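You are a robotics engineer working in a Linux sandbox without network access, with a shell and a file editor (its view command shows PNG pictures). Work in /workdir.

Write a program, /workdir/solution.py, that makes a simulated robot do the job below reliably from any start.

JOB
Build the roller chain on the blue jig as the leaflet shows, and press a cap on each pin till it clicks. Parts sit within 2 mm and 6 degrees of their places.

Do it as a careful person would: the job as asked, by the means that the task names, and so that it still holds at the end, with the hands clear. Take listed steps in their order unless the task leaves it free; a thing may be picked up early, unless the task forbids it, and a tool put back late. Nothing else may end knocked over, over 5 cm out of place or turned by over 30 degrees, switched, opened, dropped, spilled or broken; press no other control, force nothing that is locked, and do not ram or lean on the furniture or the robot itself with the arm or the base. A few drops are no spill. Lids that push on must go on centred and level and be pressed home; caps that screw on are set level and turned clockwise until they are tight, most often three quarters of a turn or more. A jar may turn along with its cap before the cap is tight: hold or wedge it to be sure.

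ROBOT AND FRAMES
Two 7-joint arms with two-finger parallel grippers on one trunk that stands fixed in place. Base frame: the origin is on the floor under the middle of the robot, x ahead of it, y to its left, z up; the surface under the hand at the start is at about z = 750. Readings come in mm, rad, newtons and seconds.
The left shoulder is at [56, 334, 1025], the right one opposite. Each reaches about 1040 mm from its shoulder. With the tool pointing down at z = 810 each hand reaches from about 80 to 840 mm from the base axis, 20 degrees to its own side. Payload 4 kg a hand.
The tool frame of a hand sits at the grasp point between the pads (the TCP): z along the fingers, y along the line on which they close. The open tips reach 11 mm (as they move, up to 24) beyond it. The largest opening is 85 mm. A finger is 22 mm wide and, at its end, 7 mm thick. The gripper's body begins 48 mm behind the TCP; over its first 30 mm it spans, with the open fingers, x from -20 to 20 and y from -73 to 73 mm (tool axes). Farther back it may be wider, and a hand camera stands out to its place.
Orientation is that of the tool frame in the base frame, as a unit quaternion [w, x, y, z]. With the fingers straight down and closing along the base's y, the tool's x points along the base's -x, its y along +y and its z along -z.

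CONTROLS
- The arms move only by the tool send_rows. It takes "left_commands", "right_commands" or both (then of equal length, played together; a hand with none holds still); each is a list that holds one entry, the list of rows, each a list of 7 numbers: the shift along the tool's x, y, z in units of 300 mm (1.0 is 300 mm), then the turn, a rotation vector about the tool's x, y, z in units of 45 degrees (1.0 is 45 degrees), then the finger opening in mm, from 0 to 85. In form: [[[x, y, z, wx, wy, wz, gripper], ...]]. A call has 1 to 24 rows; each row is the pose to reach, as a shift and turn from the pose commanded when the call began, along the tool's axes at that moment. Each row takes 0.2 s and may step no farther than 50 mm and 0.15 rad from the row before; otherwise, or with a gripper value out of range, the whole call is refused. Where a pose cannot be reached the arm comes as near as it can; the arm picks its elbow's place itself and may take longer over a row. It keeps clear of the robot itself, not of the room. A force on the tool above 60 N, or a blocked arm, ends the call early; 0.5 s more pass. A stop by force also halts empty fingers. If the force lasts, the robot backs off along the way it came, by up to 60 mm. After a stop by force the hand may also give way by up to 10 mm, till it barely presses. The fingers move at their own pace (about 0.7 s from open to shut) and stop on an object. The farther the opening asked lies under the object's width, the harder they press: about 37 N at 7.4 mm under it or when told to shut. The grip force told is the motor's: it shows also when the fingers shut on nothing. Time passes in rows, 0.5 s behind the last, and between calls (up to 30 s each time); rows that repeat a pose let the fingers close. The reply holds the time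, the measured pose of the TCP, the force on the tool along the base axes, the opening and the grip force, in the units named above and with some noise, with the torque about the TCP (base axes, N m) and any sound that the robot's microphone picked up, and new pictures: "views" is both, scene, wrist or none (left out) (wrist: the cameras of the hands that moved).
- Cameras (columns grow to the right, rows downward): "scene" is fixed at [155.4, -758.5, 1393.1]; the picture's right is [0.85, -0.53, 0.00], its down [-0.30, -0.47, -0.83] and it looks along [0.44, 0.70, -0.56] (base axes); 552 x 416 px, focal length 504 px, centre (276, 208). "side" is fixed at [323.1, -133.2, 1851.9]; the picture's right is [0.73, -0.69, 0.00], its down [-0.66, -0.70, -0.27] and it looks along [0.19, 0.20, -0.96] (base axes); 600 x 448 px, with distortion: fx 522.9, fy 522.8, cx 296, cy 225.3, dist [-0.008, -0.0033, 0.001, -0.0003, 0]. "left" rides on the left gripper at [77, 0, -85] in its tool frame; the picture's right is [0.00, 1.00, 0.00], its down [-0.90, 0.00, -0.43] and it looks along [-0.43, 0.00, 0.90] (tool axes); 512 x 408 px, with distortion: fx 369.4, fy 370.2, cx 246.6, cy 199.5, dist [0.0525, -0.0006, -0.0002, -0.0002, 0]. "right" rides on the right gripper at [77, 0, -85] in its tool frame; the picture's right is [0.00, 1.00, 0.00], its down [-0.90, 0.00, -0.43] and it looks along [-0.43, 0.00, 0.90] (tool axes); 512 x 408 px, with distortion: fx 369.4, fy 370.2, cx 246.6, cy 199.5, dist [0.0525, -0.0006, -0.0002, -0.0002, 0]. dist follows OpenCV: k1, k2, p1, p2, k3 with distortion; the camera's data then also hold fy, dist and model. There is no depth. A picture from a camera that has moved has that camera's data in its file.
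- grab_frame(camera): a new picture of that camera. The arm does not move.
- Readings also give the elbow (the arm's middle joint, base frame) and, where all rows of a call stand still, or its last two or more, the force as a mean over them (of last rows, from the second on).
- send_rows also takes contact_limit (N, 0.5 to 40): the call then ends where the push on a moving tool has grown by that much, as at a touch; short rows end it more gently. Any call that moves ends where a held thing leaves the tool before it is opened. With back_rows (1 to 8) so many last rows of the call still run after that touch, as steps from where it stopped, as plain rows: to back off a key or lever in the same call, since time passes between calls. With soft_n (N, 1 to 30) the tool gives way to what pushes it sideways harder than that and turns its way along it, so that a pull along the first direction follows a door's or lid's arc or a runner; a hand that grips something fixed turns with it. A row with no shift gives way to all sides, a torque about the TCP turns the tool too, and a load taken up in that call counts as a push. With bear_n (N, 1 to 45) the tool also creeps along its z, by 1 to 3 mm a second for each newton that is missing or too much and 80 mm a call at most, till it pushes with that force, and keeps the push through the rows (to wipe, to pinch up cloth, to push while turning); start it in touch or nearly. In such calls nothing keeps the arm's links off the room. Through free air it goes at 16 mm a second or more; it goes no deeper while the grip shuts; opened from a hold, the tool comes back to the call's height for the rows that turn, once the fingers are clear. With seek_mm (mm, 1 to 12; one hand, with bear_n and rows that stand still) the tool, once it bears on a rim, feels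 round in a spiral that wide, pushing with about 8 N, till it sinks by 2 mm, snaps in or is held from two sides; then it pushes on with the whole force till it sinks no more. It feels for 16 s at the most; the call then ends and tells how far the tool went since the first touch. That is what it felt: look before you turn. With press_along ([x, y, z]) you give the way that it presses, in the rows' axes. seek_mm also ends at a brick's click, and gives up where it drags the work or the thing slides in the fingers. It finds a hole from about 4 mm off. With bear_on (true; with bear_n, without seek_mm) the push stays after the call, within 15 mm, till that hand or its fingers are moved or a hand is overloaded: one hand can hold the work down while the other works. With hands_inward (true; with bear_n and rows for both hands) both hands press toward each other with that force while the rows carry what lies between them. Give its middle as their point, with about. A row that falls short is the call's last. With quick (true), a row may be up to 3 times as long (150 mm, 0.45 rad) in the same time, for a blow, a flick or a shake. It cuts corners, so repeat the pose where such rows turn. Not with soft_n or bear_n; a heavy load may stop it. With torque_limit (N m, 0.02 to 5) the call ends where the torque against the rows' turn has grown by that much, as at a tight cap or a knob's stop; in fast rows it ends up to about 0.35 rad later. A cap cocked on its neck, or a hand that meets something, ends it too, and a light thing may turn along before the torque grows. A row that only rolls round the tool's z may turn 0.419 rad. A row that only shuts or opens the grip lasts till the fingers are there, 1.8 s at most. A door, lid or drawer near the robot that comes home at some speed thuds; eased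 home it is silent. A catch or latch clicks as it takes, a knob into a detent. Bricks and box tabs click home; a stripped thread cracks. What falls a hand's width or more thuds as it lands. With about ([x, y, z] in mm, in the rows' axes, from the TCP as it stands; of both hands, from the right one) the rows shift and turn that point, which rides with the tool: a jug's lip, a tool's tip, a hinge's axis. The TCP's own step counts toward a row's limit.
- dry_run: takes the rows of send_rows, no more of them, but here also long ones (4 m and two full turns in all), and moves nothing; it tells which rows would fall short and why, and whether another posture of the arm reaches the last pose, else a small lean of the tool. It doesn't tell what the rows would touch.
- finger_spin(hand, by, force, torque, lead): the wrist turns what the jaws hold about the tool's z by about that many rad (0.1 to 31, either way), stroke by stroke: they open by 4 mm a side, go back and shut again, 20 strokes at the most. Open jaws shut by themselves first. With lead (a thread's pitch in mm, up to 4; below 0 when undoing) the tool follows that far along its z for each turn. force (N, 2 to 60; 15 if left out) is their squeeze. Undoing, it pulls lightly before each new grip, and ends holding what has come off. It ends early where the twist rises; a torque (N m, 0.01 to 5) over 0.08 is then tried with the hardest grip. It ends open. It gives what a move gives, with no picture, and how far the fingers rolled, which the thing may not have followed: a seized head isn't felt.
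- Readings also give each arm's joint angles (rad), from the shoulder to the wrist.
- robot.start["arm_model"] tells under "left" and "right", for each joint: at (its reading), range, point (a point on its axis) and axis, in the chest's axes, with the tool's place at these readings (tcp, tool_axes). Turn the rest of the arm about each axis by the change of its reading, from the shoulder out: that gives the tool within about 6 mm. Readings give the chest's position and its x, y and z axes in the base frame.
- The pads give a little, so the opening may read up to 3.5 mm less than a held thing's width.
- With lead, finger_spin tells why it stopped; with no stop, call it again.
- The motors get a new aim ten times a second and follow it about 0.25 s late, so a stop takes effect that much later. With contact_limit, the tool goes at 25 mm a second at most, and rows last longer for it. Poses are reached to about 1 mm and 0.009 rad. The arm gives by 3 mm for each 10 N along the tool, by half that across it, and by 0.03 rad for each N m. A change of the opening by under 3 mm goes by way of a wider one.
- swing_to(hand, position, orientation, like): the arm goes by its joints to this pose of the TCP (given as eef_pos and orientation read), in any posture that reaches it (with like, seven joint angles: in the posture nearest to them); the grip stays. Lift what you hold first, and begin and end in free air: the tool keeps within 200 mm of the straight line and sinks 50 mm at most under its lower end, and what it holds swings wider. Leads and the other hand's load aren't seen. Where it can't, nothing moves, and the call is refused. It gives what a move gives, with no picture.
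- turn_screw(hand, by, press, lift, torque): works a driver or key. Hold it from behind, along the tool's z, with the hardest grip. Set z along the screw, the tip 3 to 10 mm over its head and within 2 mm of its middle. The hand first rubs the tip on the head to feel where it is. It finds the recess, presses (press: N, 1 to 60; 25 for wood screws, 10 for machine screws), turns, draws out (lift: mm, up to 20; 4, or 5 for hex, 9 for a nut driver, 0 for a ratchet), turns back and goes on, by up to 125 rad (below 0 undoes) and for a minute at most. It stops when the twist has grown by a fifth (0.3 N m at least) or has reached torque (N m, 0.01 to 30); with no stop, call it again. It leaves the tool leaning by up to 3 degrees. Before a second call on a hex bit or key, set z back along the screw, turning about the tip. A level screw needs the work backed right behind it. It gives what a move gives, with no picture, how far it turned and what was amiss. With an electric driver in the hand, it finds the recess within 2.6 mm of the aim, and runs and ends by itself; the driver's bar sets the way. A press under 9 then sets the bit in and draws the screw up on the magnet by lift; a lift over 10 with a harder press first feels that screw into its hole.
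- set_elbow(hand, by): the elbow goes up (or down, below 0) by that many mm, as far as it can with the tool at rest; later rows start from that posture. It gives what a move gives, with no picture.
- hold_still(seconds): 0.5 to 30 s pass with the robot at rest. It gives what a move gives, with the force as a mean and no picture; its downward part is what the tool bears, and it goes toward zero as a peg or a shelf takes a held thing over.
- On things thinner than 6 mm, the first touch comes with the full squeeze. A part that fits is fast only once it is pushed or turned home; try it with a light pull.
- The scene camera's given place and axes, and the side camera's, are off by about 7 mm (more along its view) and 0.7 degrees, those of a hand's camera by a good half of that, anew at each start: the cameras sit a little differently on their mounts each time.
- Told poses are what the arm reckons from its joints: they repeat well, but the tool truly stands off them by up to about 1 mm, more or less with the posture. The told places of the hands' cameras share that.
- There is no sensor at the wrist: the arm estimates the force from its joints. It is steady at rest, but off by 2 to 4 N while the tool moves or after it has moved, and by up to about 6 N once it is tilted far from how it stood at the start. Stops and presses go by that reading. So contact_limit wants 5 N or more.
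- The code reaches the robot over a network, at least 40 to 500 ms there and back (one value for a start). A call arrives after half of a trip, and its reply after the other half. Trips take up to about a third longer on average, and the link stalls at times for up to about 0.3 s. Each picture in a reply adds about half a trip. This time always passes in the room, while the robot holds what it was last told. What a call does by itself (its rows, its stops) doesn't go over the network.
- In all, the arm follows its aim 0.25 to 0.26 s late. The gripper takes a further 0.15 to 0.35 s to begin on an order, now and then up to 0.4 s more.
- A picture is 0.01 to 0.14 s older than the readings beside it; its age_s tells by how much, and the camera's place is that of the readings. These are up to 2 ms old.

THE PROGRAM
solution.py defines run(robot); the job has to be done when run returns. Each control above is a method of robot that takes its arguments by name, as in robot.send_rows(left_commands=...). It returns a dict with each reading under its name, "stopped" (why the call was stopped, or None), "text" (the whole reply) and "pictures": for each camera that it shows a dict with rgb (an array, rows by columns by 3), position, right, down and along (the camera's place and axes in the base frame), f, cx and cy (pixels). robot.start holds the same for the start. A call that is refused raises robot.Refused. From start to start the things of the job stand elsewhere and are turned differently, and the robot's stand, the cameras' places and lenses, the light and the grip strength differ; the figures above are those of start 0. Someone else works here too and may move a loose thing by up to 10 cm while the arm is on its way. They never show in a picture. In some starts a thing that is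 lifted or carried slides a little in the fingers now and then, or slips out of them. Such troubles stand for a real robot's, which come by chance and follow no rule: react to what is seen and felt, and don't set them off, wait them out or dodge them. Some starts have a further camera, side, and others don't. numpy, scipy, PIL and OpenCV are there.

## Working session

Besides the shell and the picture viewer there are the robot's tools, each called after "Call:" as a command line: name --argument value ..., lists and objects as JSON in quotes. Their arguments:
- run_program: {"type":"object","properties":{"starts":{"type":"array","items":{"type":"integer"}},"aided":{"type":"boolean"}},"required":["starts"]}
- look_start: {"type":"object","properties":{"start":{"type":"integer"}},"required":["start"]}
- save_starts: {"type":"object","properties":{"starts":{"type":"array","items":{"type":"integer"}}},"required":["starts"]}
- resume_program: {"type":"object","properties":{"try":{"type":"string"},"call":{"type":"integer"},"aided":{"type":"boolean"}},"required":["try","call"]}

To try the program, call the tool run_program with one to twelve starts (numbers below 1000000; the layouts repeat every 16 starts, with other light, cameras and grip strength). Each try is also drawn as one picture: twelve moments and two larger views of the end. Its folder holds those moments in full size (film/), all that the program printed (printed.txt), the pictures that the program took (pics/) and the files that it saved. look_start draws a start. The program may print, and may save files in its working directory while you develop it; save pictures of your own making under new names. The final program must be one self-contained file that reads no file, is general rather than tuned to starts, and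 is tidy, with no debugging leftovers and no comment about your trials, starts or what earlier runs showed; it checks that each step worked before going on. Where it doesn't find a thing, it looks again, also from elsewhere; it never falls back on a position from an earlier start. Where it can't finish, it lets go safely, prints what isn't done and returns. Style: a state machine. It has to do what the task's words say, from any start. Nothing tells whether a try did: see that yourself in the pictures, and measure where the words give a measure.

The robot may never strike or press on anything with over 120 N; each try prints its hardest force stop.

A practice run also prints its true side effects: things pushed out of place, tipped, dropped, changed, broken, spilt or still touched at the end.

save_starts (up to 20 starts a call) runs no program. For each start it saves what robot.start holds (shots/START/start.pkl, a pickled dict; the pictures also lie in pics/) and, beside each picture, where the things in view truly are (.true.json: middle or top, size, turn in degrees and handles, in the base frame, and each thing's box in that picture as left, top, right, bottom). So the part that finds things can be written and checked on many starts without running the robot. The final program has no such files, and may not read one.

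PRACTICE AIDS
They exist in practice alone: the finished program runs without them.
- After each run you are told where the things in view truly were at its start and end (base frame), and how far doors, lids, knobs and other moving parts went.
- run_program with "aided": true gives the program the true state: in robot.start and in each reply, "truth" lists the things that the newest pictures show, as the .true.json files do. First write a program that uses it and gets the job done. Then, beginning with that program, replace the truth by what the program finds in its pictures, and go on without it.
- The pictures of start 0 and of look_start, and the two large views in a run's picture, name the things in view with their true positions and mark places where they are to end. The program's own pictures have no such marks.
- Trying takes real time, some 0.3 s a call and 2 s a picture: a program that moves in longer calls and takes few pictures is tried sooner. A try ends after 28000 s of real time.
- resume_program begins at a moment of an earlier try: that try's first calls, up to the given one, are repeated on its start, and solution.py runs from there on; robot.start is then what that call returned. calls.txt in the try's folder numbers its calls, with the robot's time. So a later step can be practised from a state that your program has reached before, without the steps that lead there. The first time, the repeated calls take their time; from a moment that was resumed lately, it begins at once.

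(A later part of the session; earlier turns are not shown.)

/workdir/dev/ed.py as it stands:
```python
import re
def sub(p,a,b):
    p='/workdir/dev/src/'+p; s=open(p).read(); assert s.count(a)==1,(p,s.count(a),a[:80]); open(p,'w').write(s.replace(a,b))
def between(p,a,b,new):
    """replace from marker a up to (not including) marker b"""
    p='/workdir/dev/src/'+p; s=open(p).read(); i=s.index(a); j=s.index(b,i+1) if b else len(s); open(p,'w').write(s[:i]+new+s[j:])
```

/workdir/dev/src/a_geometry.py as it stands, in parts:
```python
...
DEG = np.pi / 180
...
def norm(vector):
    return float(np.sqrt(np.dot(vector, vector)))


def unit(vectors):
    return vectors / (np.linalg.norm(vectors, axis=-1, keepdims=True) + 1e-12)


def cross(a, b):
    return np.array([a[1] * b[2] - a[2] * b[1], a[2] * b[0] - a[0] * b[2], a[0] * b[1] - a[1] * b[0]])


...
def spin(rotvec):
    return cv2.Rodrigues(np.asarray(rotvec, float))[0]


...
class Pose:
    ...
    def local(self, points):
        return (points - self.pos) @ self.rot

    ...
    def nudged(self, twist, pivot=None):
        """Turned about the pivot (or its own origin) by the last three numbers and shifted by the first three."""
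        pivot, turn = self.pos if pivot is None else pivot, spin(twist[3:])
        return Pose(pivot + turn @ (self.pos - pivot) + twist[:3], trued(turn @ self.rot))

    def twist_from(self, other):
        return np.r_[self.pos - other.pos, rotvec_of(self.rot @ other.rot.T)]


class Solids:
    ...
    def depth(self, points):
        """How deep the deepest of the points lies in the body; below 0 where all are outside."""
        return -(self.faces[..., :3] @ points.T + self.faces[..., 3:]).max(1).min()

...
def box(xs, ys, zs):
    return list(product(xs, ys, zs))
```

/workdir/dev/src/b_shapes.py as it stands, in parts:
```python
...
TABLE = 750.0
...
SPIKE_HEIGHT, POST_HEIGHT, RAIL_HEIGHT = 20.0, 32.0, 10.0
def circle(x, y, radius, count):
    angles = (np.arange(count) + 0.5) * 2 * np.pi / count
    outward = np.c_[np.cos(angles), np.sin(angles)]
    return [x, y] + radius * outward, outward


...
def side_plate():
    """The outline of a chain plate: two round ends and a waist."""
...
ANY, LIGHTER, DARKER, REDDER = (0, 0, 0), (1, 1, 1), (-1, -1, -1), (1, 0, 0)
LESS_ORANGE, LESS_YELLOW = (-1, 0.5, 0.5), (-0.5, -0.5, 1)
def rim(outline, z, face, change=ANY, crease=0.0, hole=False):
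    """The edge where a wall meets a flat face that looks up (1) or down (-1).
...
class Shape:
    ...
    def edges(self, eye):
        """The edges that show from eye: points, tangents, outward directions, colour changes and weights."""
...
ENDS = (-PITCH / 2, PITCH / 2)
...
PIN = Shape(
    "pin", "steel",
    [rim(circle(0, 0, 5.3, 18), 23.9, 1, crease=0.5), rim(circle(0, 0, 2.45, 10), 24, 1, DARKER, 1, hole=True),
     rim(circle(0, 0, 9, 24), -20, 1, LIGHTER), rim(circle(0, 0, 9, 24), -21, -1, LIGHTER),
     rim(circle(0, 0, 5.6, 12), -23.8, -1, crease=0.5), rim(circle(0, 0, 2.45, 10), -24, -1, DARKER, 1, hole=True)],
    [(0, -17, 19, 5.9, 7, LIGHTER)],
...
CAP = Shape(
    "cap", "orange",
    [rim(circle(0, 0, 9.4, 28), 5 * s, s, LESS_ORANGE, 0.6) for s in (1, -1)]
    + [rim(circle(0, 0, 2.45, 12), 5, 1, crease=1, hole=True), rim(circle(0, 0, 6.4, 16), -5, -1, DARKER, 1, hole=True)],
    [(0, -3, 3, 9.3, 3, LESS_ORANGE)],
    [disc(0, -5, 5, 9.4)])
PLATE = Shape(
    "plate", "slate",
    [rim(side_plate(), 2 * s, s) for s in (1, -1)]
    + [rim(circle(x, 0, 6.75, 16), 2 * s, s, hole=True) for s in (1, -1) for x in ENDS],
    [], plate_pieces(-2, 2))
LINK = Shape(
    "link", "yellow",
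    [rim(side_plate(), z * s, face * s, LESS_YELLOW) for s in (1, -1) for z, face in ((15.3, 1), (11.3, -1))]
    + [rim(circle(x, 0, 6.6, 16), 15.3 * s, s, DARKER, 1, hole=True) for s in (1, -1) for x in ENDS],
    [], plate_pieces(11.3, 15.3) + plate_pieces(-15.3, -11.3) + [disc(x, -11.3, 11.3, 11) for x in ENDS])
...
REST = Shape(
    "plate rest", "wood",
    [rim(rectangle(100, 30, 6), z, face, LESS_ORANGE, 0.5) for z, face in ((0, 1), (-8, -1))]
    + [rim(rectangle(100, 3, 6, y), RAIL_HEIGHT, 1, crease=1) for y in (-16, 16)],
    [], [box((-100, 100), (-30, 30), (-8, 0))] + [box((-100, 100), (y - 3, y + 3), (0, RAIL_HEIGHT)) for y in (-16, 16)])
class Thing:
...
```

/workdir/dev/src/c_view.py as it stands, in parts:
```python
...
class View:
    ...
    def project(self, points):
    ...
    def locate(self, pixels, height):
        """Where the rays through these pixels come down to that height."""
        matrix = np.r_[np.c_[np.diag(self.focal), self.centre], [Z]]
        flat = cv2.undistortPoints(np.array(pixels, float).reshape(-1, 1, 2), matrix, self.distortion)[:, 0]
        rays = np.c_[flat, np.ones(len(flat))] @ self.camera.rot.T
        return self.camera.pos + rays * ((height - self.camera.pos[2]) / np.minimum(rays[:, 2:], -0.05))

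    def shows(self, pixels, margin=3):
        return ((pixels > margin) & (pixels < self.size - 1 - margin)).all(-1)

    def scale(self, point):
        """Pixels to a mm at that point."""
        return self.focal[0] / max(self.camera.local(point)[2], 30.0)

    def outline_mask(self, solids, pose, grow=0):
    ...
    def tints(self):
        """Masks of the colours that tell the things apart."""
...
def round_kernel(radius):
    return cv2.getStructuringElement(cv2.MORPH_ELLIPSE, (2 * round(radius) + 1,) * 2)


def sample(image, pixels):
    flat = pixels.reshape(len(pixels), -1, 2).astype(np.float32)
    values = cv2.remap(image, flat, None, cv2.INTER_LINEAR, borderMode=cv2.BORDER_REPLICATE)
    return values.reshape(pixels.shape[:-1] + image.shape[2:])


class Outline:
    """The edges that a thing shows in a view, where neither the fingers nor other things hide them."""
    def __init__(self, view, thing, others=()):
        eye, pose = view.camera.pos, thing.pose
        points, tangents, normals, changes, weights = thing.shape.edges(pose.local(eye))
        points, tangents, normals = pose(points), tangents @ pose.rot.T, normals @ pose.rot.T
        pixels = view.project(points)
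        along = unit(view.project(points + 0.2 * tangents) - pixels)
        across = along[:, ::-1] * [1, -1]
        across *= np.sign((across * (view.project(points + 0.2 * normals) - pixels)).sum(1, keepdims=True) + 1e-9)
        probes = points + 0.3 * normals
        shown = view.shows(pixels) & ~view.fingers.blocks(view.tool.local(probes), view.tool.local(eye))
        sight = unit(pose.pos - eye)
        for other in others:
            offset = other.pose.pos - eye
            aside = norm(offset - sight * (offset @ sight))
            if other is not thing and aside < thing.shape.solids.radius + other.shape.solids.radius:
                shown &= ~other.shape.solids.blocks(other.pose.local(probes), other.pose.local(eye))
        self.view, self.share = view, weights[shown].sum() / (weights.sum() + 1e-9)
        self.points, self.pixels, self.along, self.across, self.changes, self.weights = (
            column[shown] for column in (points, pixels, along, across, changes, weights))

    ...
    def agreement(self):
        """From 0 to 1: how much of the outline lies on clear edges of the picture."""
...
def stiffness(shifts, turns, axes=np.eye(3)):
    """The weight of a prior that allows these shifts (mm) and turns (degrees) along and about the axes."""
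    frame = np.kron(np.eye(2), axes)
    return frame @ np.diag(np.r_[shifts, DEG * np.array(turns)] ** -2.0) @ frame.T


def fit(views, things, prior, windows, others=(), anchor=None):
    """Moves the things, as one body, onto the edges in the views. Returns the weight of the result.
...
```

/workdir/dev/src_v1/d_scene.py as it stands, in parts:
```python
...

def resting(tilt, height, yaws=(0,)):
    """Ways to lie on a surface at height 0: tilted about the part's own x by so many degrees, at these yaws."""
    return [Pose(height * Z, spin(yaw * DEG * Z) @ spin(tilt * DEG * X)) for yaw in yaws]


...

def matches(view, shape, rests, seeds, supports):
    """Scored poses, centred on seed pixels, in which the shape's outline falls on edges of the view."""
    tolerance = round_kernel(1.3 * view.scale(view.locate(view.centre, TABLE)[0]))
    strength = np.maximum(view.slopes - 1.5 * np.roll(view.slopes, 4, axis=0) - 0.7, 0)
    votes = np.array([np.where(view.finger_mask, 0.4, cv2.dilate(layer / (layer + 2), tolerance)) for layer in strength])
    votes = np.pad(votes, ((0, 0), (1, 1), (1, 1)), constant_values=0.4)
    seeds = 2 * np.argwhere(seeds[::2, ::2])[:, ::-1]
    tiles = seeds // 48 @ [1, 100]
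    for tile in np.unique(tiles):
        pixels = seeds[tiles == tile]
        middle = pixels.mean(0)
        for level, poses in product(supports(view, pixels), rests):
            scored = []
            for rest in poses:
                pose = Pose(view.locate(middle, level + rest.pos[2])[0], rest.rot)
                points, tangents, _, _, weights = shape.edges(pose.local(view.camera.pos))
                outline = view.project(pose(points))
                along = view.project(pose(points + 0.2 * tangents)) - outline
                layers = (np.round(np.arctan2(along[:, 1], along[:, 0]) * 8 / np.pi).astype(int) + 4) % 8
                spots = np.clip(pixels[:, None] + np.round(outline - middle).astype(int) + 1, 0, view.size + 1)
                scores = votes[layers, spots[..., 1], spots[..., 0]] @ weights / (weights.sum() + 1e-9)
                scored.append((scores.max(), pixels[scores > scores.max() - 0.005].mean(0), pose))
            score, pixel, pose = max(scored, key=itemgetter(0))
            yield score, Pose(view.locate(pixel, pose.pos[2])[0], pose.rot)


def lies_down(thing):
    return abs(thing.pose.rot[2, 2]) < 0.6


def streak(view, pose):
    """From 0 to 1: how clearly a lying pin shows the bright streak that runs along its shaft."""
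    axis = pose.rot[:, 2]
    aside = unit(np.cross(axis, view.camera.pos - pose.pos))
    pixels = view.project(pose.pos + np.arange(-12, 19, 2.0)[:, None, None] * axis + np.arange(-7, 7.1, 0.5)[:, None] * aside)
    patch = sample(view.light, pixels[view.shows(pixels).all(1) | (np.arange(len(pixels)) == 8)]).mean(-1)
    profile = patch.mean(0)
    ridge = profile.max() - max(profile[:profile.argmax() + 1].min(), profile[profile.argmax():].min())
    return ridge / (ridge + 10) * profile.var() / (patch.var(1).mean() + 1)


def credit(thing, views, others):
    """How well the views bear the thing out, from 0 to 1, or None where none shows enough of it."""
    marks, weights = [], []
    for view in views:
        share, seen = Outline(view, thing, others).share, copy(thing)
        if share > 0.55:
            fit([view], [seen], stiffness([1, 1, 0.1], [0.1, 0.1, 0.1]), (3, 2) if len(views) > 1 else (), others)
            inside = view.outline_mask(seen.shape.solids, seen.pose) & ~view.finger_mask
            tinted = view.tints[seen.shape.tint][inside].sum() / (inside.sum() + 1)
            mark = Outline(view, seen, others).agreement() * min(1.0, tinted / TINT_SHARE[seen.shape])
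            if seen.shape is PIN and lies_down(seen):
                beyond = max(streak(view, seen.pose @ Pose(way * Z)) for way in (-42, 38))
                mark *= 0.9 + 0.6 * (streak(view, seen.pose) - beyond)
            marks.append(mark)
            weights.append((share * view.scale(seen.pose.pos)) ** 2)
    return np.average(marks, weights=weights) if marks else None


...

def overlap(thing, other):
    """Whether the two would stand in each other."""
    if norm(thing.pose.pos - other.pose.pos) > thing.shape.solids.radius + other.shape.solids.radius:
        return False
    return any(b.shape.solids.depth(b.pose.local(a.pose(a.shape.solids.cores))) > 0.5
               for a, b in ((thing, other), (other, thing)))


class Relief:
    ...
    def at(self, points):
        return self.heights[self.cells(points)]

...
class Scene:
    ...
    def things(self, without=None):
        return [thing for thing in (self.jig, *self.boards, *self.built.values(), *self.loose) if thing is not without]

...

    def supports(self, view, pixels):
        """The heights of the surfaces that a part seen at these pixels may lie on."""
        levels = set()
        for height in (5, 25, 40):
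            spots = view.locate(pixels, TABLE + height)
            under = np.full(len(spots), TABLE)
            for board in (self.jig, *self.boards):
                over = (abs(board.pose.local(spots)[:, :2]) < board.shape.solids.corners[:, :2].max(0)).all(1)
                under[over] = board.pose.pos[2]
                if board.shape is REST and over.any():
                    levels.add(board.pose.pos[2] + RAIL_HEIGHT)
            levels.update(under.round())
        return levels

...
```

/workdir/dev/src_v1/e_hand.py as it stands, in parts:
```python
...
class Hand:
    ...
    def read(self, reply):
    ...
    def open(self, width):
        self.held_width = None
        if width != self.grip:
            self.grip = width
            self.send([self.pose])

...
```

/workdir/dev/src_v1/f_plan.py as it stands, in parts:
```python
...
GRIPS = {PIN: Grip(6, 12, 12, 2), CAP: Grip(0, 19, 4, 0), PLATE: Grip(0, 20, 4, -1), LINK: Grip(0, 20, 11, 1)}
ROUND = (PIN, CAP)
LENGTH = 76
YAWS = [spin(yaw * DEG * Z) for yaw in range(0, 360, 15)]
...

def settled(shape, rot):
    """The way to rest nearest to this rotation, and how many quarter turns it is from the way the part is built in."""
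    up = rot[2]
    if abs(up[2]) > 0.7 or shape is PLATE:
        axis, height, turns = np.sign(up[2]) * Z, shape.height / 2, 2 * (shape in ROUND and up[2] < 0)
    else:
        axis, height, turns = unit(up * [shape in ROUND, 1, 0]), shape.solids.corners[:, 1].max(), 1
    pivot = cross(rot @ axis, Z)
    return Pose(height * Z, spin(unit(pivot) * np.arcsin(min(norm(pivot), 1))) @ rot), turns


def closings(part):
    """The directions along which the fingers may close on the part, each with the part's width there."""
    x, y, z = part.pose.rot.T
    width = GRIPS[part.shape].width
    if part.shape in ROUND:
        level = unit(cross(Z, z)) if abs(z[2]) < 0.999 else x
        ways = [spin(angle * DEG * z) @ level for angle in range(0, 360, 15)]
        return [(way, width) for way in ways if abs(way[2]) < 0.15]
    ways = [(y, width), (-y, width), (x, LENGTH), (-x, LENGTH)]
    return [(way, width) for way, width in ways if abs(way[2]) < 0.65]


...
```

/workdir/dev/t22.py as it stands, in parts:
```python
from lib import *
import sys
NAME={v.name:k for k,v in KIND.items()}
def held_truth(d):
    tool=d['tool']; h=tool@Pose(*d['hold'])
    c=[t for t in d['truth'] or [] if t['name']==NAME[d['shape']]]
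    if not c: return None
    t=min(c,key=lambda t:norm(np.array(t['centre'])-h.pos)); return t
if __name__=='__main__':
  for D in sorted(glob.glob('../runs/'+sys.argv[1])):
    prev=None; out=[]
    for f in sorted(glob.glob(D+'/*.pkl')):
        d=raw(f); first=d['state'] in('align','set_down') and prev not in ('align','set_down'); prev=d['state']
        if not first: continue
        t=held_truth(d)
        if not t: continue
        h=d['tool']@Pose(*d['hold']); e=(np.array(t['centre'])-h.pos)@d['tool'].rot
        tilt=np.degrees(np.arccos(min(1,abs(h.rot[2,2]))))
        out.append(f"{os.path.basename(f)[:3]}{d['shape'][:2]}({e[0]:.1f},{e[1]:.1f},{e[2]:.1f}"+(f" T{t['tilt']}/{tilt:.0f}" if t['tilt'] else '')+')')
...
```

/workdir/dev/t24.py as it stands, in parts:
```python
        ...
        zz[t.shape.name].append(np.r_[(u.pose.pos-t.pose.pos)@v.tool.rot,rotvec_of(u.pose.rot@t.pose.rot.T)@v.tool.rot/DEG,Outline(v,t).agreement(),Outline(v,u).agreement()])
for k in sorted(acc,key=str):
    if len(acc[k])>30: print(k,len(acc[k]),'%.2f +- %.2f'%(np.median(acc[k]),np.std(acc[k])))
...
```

View /workdir/pics/a.png

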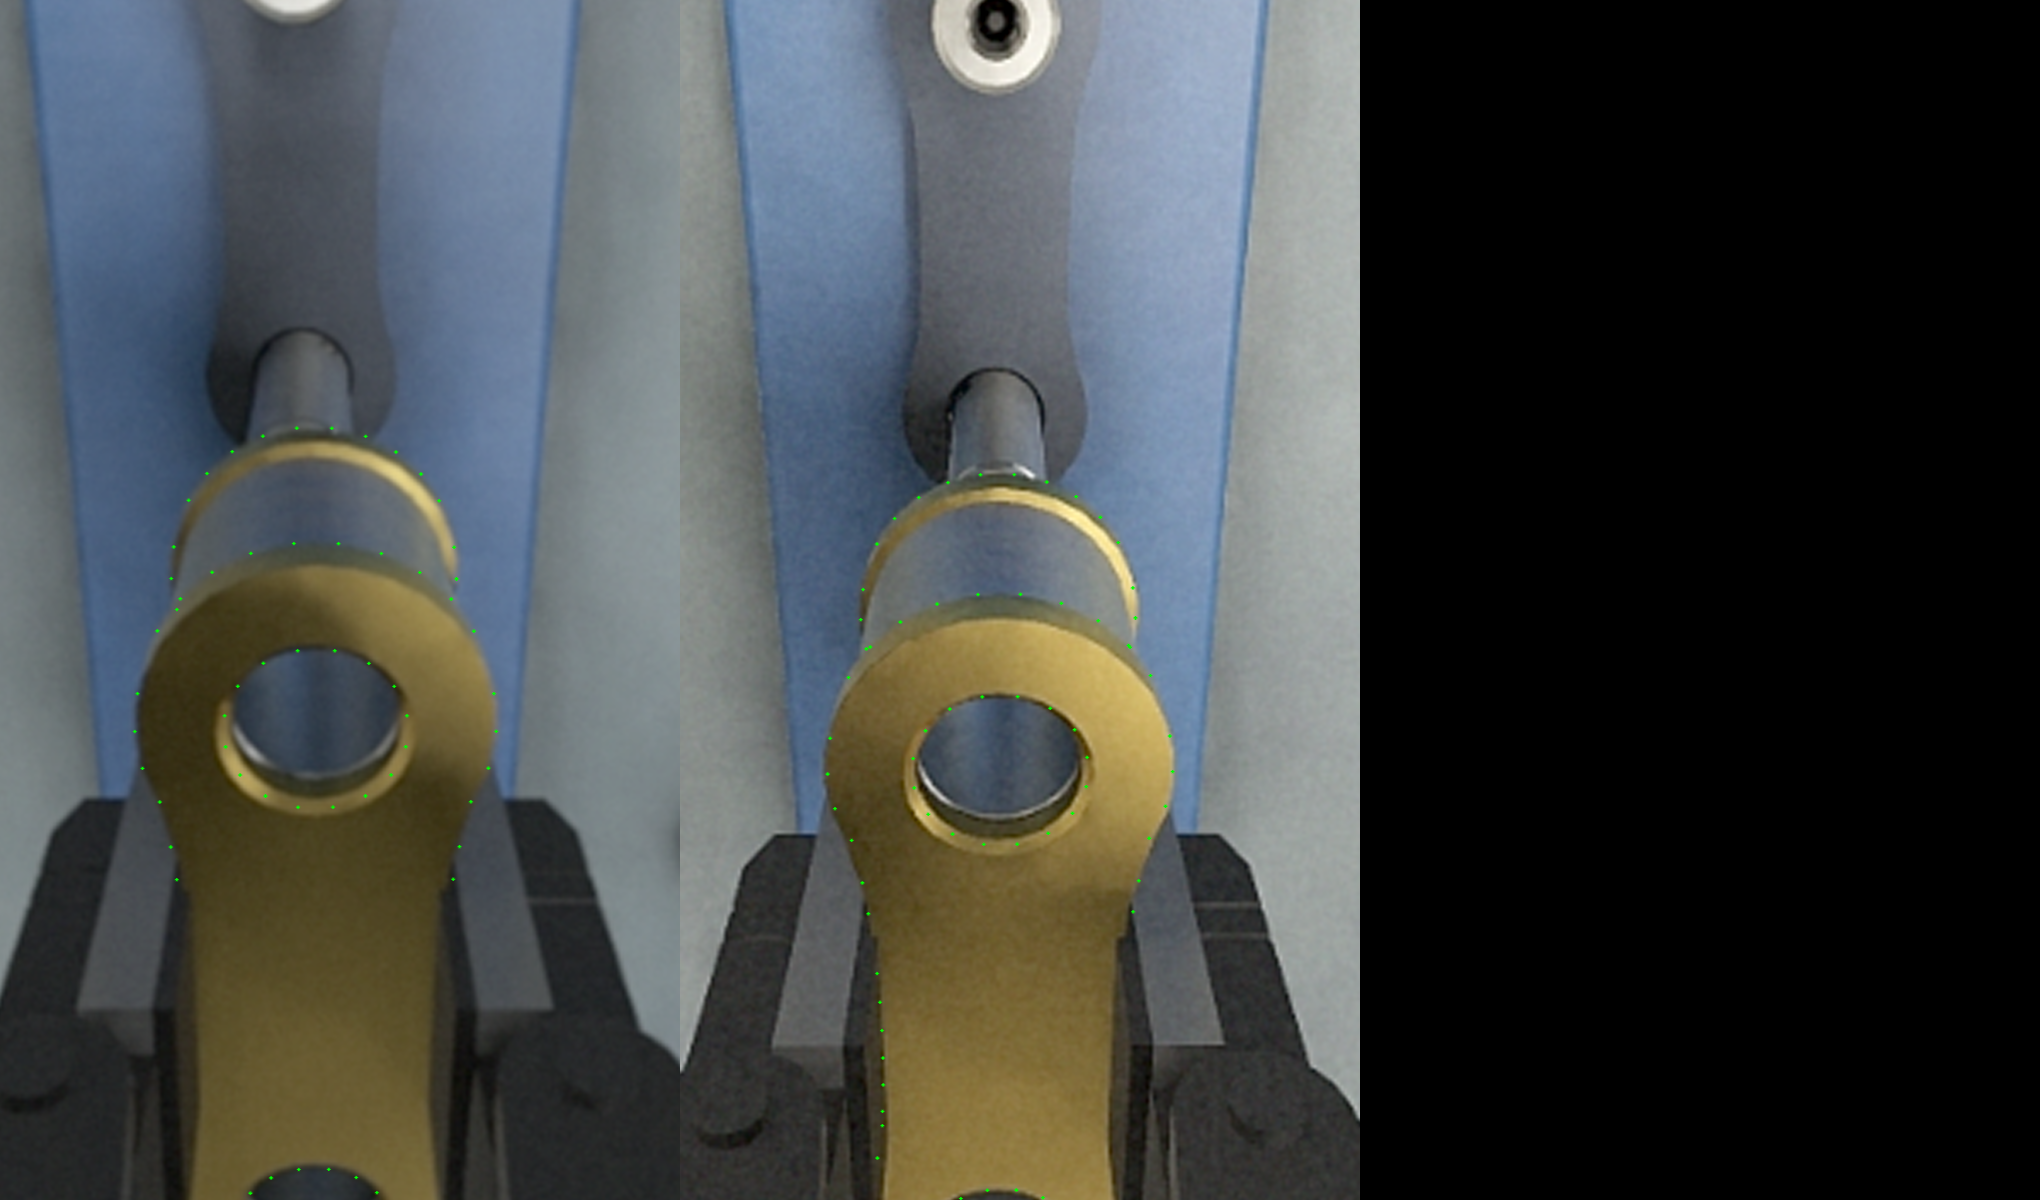

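```bash
cd /workdir/dev; python3 - <<'E'
from ed import *
sub('b_shapes.py','''    [rim(side_plate(), z * s, face * s, LESS_YELLOW) for s in (1, -1) for z, face in ((15.3, 1), (11.3, -1))]
    + [rim(circle(x, 0, 6.6, 16), 15.3 * s, s, DARKER, 1, hole=True) for s in (1, -1) for x in ENDS],''','''    [rim(side_plate(), z * s, face * s, LESS_YELLOW, 0.7) for s in (1, -1) for z, face in ((15.3, 1), (11.3, -1))]
    + [rim(circle(x, 0, 6.4, 16), 14.5 * s, s, DARKER, 1, hole=True) for s in (1, -1) for x in ENDS],''')
s=open('t24.py').read().replace("for k in sorted(acc","for k in sorted([k for k in acc if k[0] in sys.argv[1:]]")
open('t24.py','w').write(s)
E
sed -n '/def edges/,/for x, low/p' src/b_shapes.py; export OMP_NUM_THREADS=1 OPENBLAS_NUM_THREADS=1; python3 t24.py link
```

```text
    def edges(self, eye):
        """The edges that show from eye: points, tangents, outward directions, colour changes and weights."""
        sight = eye - self.points
        face, wall = self.faces * sight[:, 2] > 0, (self.walls * sight).sum(1) > 0
        weights = np.where(face & wall, self.creases, np.where(self.holes, face, face | wall))
        lifted = self.faces[:, None] * Z
        parts = [(self.points, np.cross(Z, self.walls), np.where(face[:, None], self.walls, lifted),
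                  self.changes * (self.holes | (face != wall))[:, None], weights,
                  self.points + 0.4 * (self.walls + lifted))]
        for x, low, high, radius, count, change in self.tubes:
('link', np.float64(-11.3), 13) 149 0.53 +- 0.66
('link', np.float64(-15.3), 13) 98 -0.10 +- 0.96
('link', np.float64(11.3), 13) 111 0.03 +- 0.70
('link', np.float64(15.3), 'waist') 83 -0.67 +- 0.88
('link', np.float64(15.3), 13) 259 0.29 +- 0.59
pin 24 [-0.2   0.03  0.17 -0.01 -0.56 -0.    0.53  0.6 ] [1.09 0.07 1.46 0.15 0.57 0.05 0.09 0.04]
plate 13 [-0.55 -0.    1.01  0.1  -0.62 -0.    0.68  0.7 ] [0.53 0.03 0.98 0.41 0.49 0.07 0.05 0.04]
link 12 [ 0.2   0.03 -0.19 -0.09  0.34 -0.06  0.65  0.69] [0.44 0.15 0.97 0.25 1.35 0.38 0.09 0.05]
cap 12 [ 0.36  0.01 -0.5   0.36  0.59 -0.01  0.6   0.61] [0.57 0.03 0.74 0.89 1.57 0.24 0.04 0.03]
```

```bash
cd /workdir/dev; export OMP_NUM_THREADS=1 OPENBLAS_NUM_THREADS=1; python3 - <<'E'
from ed import *
sub('b_shapes.py',"self.points + 0.4 * (self.walls + lifted))]","self.points + 0.4 * self.walls + np.where(self.holes[:, None], 1.2, 0.4) * lifted)]")
sub('c_view.py',"        probes = points + 0.3 * normals\n","        probes = points + 0.3 * normals\n")
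E
python3 t24.py link | grep -v -E "^(pin|plate|cap)"; cat t10.py
```

```text
('link', np.float64(-11.3), 13) 149 0.51 +- 0.63
('link', np.float64(-15.3), 13) 92 -0.38 +- 0.89
('link', np.float64(11.3), 13) 106 -0.04 +- 0.68
('link', np.float64(14.5), 6) 352 0.33 +- 0.83
('link', np.float64(15.3), 'waist') 67 -0.63 +- 0.95
('link', np.float64(15.3), 13) 271 0.24 +- 0.63
link 12 [-0.05  0.    0.21  0.06  0.36 -0.    0.65  0.66] [0.63 0.04 0.63 0.4  1.42 0.06 0.05 0.08]
from lib import *
from multiprocessing import Pool
def one(s):
    V=views(s,'*survey'); t0=time.time()
    sc=Scene(Thing(JIG,CAL(s)['jig']),V); t1=time.time(); sc.update(V)
    T={(t.shape.name,tuple(t.pose.pos)):t for v in V for t in true_things(v.d)}; T=list(T.values())
    out=f"{s} t {t1-t0:.1f} {time.time()-t1:.1f} "+str([(b.shape.name[:5],b.pose.pos[:2].round(1).tolist(),round(max(Outline(v,b).agreement() for v in V),2)) for b in sc.boards])+'\n'
    by={}
    for t in sc.loose:
        m=[u for u in T if u.shape is t.shape and norm(u.pose.pos-t.pose.pos)<8]
        if m: T.remove(m[0]); by.setdefault(t.shape.name,[]).append(f"{t.credit:.2f}/{norm(m[0].pose.pos-t.pose.pos):.0f}"+(f"T{np.degrees(np.arccos(t.pose.rot[2,2])):.0f}" if t.pose.rot[2,2]<.999 else ''))
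        else: out+=f"   FALSE {t.shape.name} {t.pose.pos.round()} {t.credit:.2f} tilt {np.degrees(np.arccos(t.pose.rot[2,2])):.0f}\n"
    for u in T: out+=f"   MISS {u.shape.name} {u.pose.pos}\n"
    h=sc.around.with_things(sc.things()).heights[::-4,::-4]
    return out+'   '+' '.join(k+' '+' '.join(v) for k,v in by.items()),cv2.applyColorMap(np.clip(np.sqrt(h-750)*15,0,255).astype(np.uint8),cv2.COLORMAP_TURBO)[...,::-1]
if __name__=='__main__':
    cv2.setNumThreads(1)
    R=Pool(2).map(one,list(map(int,sys.argv[1:])) or [s for s in range(16) if s!=10],1)
    for o,_ in R: print(o)
    sheet([i for _,i in R],4,"b")
```

```bash
cd /workdir/dev; python3 - <<'E'
from ed import *
between('d_scene.py','def resting','def matches','''# The ways to rest: the tilt of the part's z in degrees, its middle's height, and quarter turns from how it is built in.
STANCES = {LINK: [(0, 15.3, 0), (90, 12.9, 1), (180, 15.3, 0)],
           CAP: [(0, 5, 0), (90, 9.4, 1), (180, 5, 2)],
           PLATE: [(0, 2, 0), (180, 2, 0)],
           PIN: [(0, 24, 0), (94, 7.5, 1), (180, 24, 2)]}
ROUND = (PIN, CAP)
TINT_REACH = {LINK: 12, CAP: 3, PLATE: 2, PIN: 5}
TINT_SHARE = {LINK: 0.12, CAP: 0.5, PLATE: 0.35, PIN: 0.3}
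SURE, LIKELY = 0.56, 0.42
CLIP = -20.5 * Z


def rests(shape):
    """For each stance that looks different, its poses on a surface at height 0."""
    for tilt, height, turns in STANCES[shape]:
        yaws = range(0, 180, 6) if shape not in ROUND else range(0, 360, 10) if turns == 1 else [0]
        if turns or not tilt:
            yield [Pose(height * Z, spin(yaw * DEG * Z) @ spin(tilt * DEG * X)) for yaw in yaws]


def settled(shape, rot):
    """The way to rest nearest to this rotation, and its quarter turns."""
    up = rot[2]
    tilt, height, turns = min(STANCES[shape], key=lambda stance: abs(stance[0] * DEG - np.arccos(np.clip(up[2], -1, 1))))
    pivot = cross(rot @ (np.sin(tilt * DEG) * unit(up * [shape in ROUND, 1, 0]) + np.cos(tilt * DEG) * Z), Z)
    return Pose(height * Z, spin(unit(pivot) * np.arcsin(min(norm(pivot), 1))) @ rot), turns


''')
sub('d_scene.py','def matches(view, shape, rests, seeds, supports):','def matches(view, shape, seeds, supports):')
sub('d_scene.py','    tiles = seeds // 48 @ [1, 100]\n','    tiles, stances = seeds // 48 @ [1, 100], list(rests(shape))\n')
sub('d_scene.py','product(supports(view, pixels), rests)','product(supports(np.concatenate([view.locate(pixels, TABLE + z) for z in (5, 25, 40)])), stances)')
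between('d_scene.py','def lies_down','def streak','''def is_lying_pin(thing):
    return thing.shape is PIN and abs(thing.pose.rot[2, 2]) < 0.6


''')
between('d_scene.py','def credit','def overlap','''def clip_darkness(view, pose, shifts):
    """For each shift of a pin: how black the view is where its clip shows."""
    ring = np.c_[circle(0, 0, 7.7, 20)[0], np.zeros(20)] + CLIP
    eye = pose.local(view.camera.pos)
    ring = ring[ring[:, :2] @ unit(eye[:2]) > -4]
    return sample(view.specks, view.project(pose(ring) + shifts[:, None])).mean(1)


def shift_grid(reach):
    steps = np.arange(-reach, reach + 0.1, 0.5)
    return np.array(box(steps, steps, [0]))


def traced(pose, views):
    """A lying pin's pose from its clip and its streak, as its sides mirror the table and show no edges."""
    shifts = shift_grid(5)
    for _ in range(2):
        darkness = sum(clip_darkness(view, pose, shifts) for view in views)
        pose = Pose(pose.pos + shifts[darkness.argmax()], pose.rot)
        swung = [pose.nudged(np.r_[0, 0, 0, angle * DEG * Z], pose(CLIP)) for angle in range(-10, 11, 2)]
        pose = max(swung, key=lambda pose: sum(streak(view, pose) for view in views))
    return pose


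def credit(thing, views, others):
    """How well the views bear the thing out, from 0 to 1, or None where none shows enough of it."""
    marks, weights, tinted = [], [], []
    for view in views:
        share, seen = Outline(view, thing, others).share, copy(thing)
        if share < 0.55:
            continue
        if is_lying_pin(seen):
            beyond = max(streak(view, seen.pose @ Pose(way * Z)) for way in (-42, 38))
            darkness = clip_darkness(view, seen.pose, shift_grid(1)).max()
            marks.append(max(streak(view, seen.pose) - beyond, 0) * min(darkness / 0.3, 1.2) * 0.8)
        else:
            fit([view], [seen], stiffness([1, 1, 0.1], [0.1, 0.1, 0.1]), (3, 2) if len(views) > 1 else (), others)
            marks.append(Outline(view, seen, others).agreement())
        inside = view.outline_mask(seen.shape.solids, seen.pose) & ~view.finger_mask
        tinted.append(view.tints[seen.shape.tint][inside].sum() / (inside.sum() + 1) / TINT_SHARE[seen.shape])
        weights.append((share * view.scale(seen.pose.pos)) ** 2)
    return np.average(marks, weights=weights) * (0.5 + 0.5 * min(max(tinted), 1)) if marks else None


def fitted(shape, guess, views, others, shifts, turns):
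    """A part fitted to the views, with its credit."""
    part = Thing(shape, guess)
    if is_lying_pin(part) and views:
        part.pose = traced(guess, views)
    else:
        fit(views, [part], stiffness(shifts, turns), (6, 4, 3, 2, 2), others)
    part.credit = credit(part, views, others)
    return part


''')
between('d_scene.py','    def supports','@@@' and None,'''    def supports(self, spots):
        """The heights of the surfaces under these spots."""
        under, levels = np.full(len(spots), TABLE), set()
        for board in (self.jig, *self.boards):
            over = (abs(board.pose.local(spots)[:, :2]) < board.shape.solids.corners[:, :2].max(0)).all(1)
            under[over] = round(board.pose.pos[2])
            if board.shape is REST and over.any():
                levels.add(TABLE + 8 + RAIL_HEIGHT)
        return levels.union(under)

    def refined(self, thing, views):
        """A copy of a loose part, fitted to the views: as it rests, or tilted where it may lean on something."""
        shape, others = thing.shape, self.things(thing)
        views = [view for view in views if view.shows(view.project(thing.pose.pos), -20)]
        rest, corners = settled(shape, thing.pose.rot)[0], thing.pose(shape.solids.corners)
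        under = min(self.supports(corners), key=lambda level: abs(level + rest.pos[2] - thing.pose.pos[2]))
        level = fitted(shape, Pose([*thing.pose.pos[:2], under]) @ rest, views, others, [4, 4, 0.2], [0.2, 0.2, 5])
        beside = any(other.shape.solids.depth(other.pose.local(corners)) > -10 for other in others)
        if level.credit is None or level.credit > 0.7 or not beside:
            return level
        tilted = fitted(shape, thing.pose, views, others, [4, 4, 4], [8, 8, 5])
        sunk = tilted.pose(shape.solids.corners)[:, 2].min() < TABLE - 3
        return tilted if (tilted.credit or 0) > level.credit + 0.08 and not sunk else level

    def seated(self, slot, views, without=None):
        """Whether the views show a part in this slot."""
        seat = self.jig.pose @ slot.pose
        seen = fitted(slot.shape, seat, views, self.things(without), [2, 2, 0.7], [2, 2, 2])
        return (seen.credit or 0) > LIKELY and norm(seen.pose.twist_from(seat) * [1, 1, 1, 30, 30, 30]) < 4

    def update(self, views, doubted=None):
        """Fits the known parts again, forgets those that have gone, and adds those that are new."""
        doubtful = []
        for thing in self.loose:
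            again = self.refined(thing, views)
            if again.credit is not None:
                thing.pose, thing.credit = again.pose, again.credit
                doubtful += [thing] if thing.credit < SURE or thing is doubted else []
        for shape in STANCES:
            known = [thing for thing in doubtful if thing.shape is shape]
            self.loose = [thing for thing in self.loose if thing not in known]
            rivals = [(thing.credit + 0.1, thing) for thing in known]
            rivals += [(thing.credit or 0, thing) for thing in self.discover(views, shape)]
            for merit, thing in sorted(rivals, key=itemgetter(0), reverse=True):
                if merit > LIKELY and not any(overlap(thing, other) for other in self.things()):
                    self.loose.append(thing)

    def in_the_open(self, spots):
        """Which of the spots lie on the part of the table that the hands work on, clear of leaflet and clutter."""
        return (self.around.at(spots) < TABLE + 15) & (abs(spots[:, :2] - [600, 0]) < [340, 640]).all(1)

    def discover(self, views, shape):
        """Parts of this shape that may explain what the known things don't."""
        guesses = []
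        for view in views:
            seeds = view.tints[shape.tint].copy()
            for thing in (*self.built.values(), *self.loose):
                seeds &= ~view.outline_mask(thing.shape.solids, thing.pose, 3)
            if shape is not PIN:
                seeds = cv2.morphologyEx(seeds.astype(np.uint8), cv2.MORPH_OPEN, round_kernel(2)) > 0
            reach = TINT_REACH[shape] * view.scale(view.locate(view.centre, TABLE)[0])
            seeds = (cv2.distanceTransform((~seeds).astype(np.uint8), cv2.DIST_L2, 3) < reach) & ~view.finger_mask
            if seeds.any():
                seeds[seeds] = self.in_the_open(view.locate(np.argwhere(seeds)[:, ::-1], TABLE + 30))
                guesses += [match for match in matches(view, shape, seeds, self.supports) if match[0] > 0.5]
        found = []
        for _, pose in sorted(guesses, key=itemgetter(0), reverse=True):
            guess = Thing(shape, pose)
            rivals = [other for other in found if overlap(guess, other)]
            if len(rivals) < 6 and all((rival.credit or 0) < 0.68 for rival in rivals) and len(found) < 40:
                if not any(overlap(guess, other) for other in self.things()):
                    found.append(self.refined(guess, views))
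        ring = np.c_[circle(0, 0, 12, 8)[0], np.zeros(8)]
        return [thing for thing in found if self.in_the_open(thing.pose.pos + ring).all()]
''')
between('f_plan.py','def settled','def closings','')
sub('f_plan.py','ROUND = (PIN, CAP)\n','')
E
export OMP_NUM_THREADS=1 OPENBLAS_NUM_THREADS=1; time python3 t10.py 2>&1 | grep -v "^$" | cut -c1-200
```

```text
0 t 1.1 22.9 [('pin s', [600.3, 310.0], 0.67), ('plate', [650.4, -274.3], 0.52)]
   link 0.64/1 0.63/1 0.60/1 cap 0.82/1 0.81/1 0.80/1 0.78/1 plate 0.71/1 0.68/1 0.58/0 0.49/1 pin 0.69/0 0.69/1 0.59/1 0.58/1
1 t 1.1 21.3 [('pin s', [599.5, 209.6], 0.72), ('plate', [634.5, -390.1], 0.43)]
   link 0.65/1 0.59/1 0.57/1 cap 0.76/1 0.72/1 0.70/1 0.69/1 plate 0.59/1 0.59/1 0.57/1 0.49/1 pin 0.61/0 0.60/2T94 0.54/1 0.53/1
2 t 0.8 21.6 [('pin s', [502.0, 221.2], 0.67), ('plate', [585.1, -344.4], 0.5)]
   link 0.68/0 0.66/0 0.63/0 cap 0.81/1 0.79/1 0.79/1 0.76/1 plate 0.66/0 0.66/1 0.62/1 0.59/1 pin 0.71/0 0.67/1 0.57/1 0.56/1
3 t 1.0 21.6 [('pin s', [549.8, 210.3], 0.68), ('plate', [671.9, -362.4], 0.48)]
   link 0.66/0 0.61/1 0.61/0 cap 0.79/1 0.78/1 0.75/0 0.75/1 plate 0.70/0 0.70/0 0.68/1 0.54/0 pin 0.62/1 0.56/0 0.51/0 0.44/0
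4 t 0.9 17.7 [('plate', [468.9, -366.6], 0.15), ('pin s', [499.1, 259.7], 0.68)]
   link 0.66/0 0.64/1 0.59/1 cap 0.82/0 0.82/0 0.81/1 0.80/0 plate 0.73/1 0.67/1 0.67/1 0.66/1 pin 0.68/0 0.54/1 0.54/1 0.49/1
5 t 0.9 18.3 [('plate', [560.9, -337.2], 0.4), ('pin s', [599.2, 309.7], 0.62)]
   link 0.70/1 0.63/1 0.62/0 cap 0.84/1 0.79/1 0.78/1 0.76/1 plate 0.67/0 0.66/1 0.65/1 0.63/1 pin 0.71/1 0.62/0 0.60/0 0.57/0
6 t 1.0 19.3 [('plate', [450.5, -258.6], 0.46), ('pin s', [548.7, 259.5], 0.7)]
   link 0.65/1 0.61/1 0.57/2 cap 0.84/1 0.83/1 0.82/1 0.81/1 plate 0.67/1 0.56/0 0.51/1 0.50/0 pin 0.61/1 0.59/1 0.53/0 0.52/1
7 t 1.0 21.0 [('plate', [566.7, -294.0], 0.48), ('pin s', [599.9, 259.9], 0.63)]
   link 0.69/1 0.68/1 0.65/1 cap 0.85/1 0.82/1 0.82/1 0.81/1 plate 0.72/0 0.67/1 0.65/1 0.63/1 pin 0.74/0 0.62/0 0.62/1 0.60/0
8 t 1.0 21.4 [('pin s', [600.6, 260.9], 0.68), ('plate', [619.6, -321.5], 0.45)]
   link 0.71/1 0.67/2 0.58/1 cap 0.85/1 0.83/1 0.83/2 0.83/2 plate 0.72/2 0.68/1 0.66/1 0.58/2 pin 0.69/2 0.66/1 0.61/1 0.56/1
9 t 1.0 19.2 [('plate', [559.9, -450.4], 0.46), ('pin s', [549.1, 160.3], 0.69)]
   link 0.76/0 0.72/1 0.70/0 cap 0.86/0 0.84/0 0.84/1 0.82/1 plate 0.71/0 0.70/1 0.70/1 0.53/0 pin 0.67/1 0.62/1 0.62/1 0.60/1
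11 t 1.0 20.9 [('pin s', [598.6, 210.0], 0.72), ('plate', [670.8, -394.7], 0.47)]
   link 0.68/2 0.68/1 0.62/1 cap 0.82/1 0.81/1 0.80/1 0.80/0 plate 0.74/0 0.70/0 0.70/1 0.69/1 pin 0.73/1 0.63/1 0.62/1 0.61/1
12 t 1.0 19.5 [('plate', [410.3, -400.2], 0.45), ('pin s', [499.8, 210.1], 0.64)]
   link 0.67/1 0.62/1 0.58/1 cap 0.76/1 0.75/2 0.73/1 0.72/1 plate 0.57/0 0.57/1 0.52/2 0.45/1 pin 0.64/0 0.57/1 0.52/1 0.51/1
13 t 1.0 21.4 [('plate', [550.9, -359.1], 0.44), ('pin s', [550.4, 260.1], 0.6)]
   link 0.66/1 0.64/1 0.62/1 cap 0.82/1 0.80/0 0.79/1 0.78/0 plate 0.68/0 0.68/0 0.67/1 0.66/1 pin 0.68/1 0.67/1 0.60/0 0.52/1
14 t 1.0 19.2 [('plate', [387.6, -196.2], 0.66), ('pin s', [501.9, 310.0], 0.61)]
   link 0.63/2 0.62/1 0.61/2 cap 0.84/1 0.84/1 0.84/1 0.84/1 plate 0.63/1 0.60/1 0.52/1 0.50/0 pin 0.65/1 0.61/2 0.60/1 0.55/1
15 t 0.9 19.3 [('pin s', [550.0, 309.6], 0.73), ('plate', [576.5, -315.5], 0.49)]
   link 0.71/1 0.70/0 0.68/1 cap 0.83/1 0.83/1 0.83/1 0.82/1 plate 0.71/1 0.71/1 0.67/1 0.66/1 pin 0.72/1 0.72/1 0.68/0 0.57/1
real	2m49.877s
user	5m17.945s
sys	0m0.733s
```

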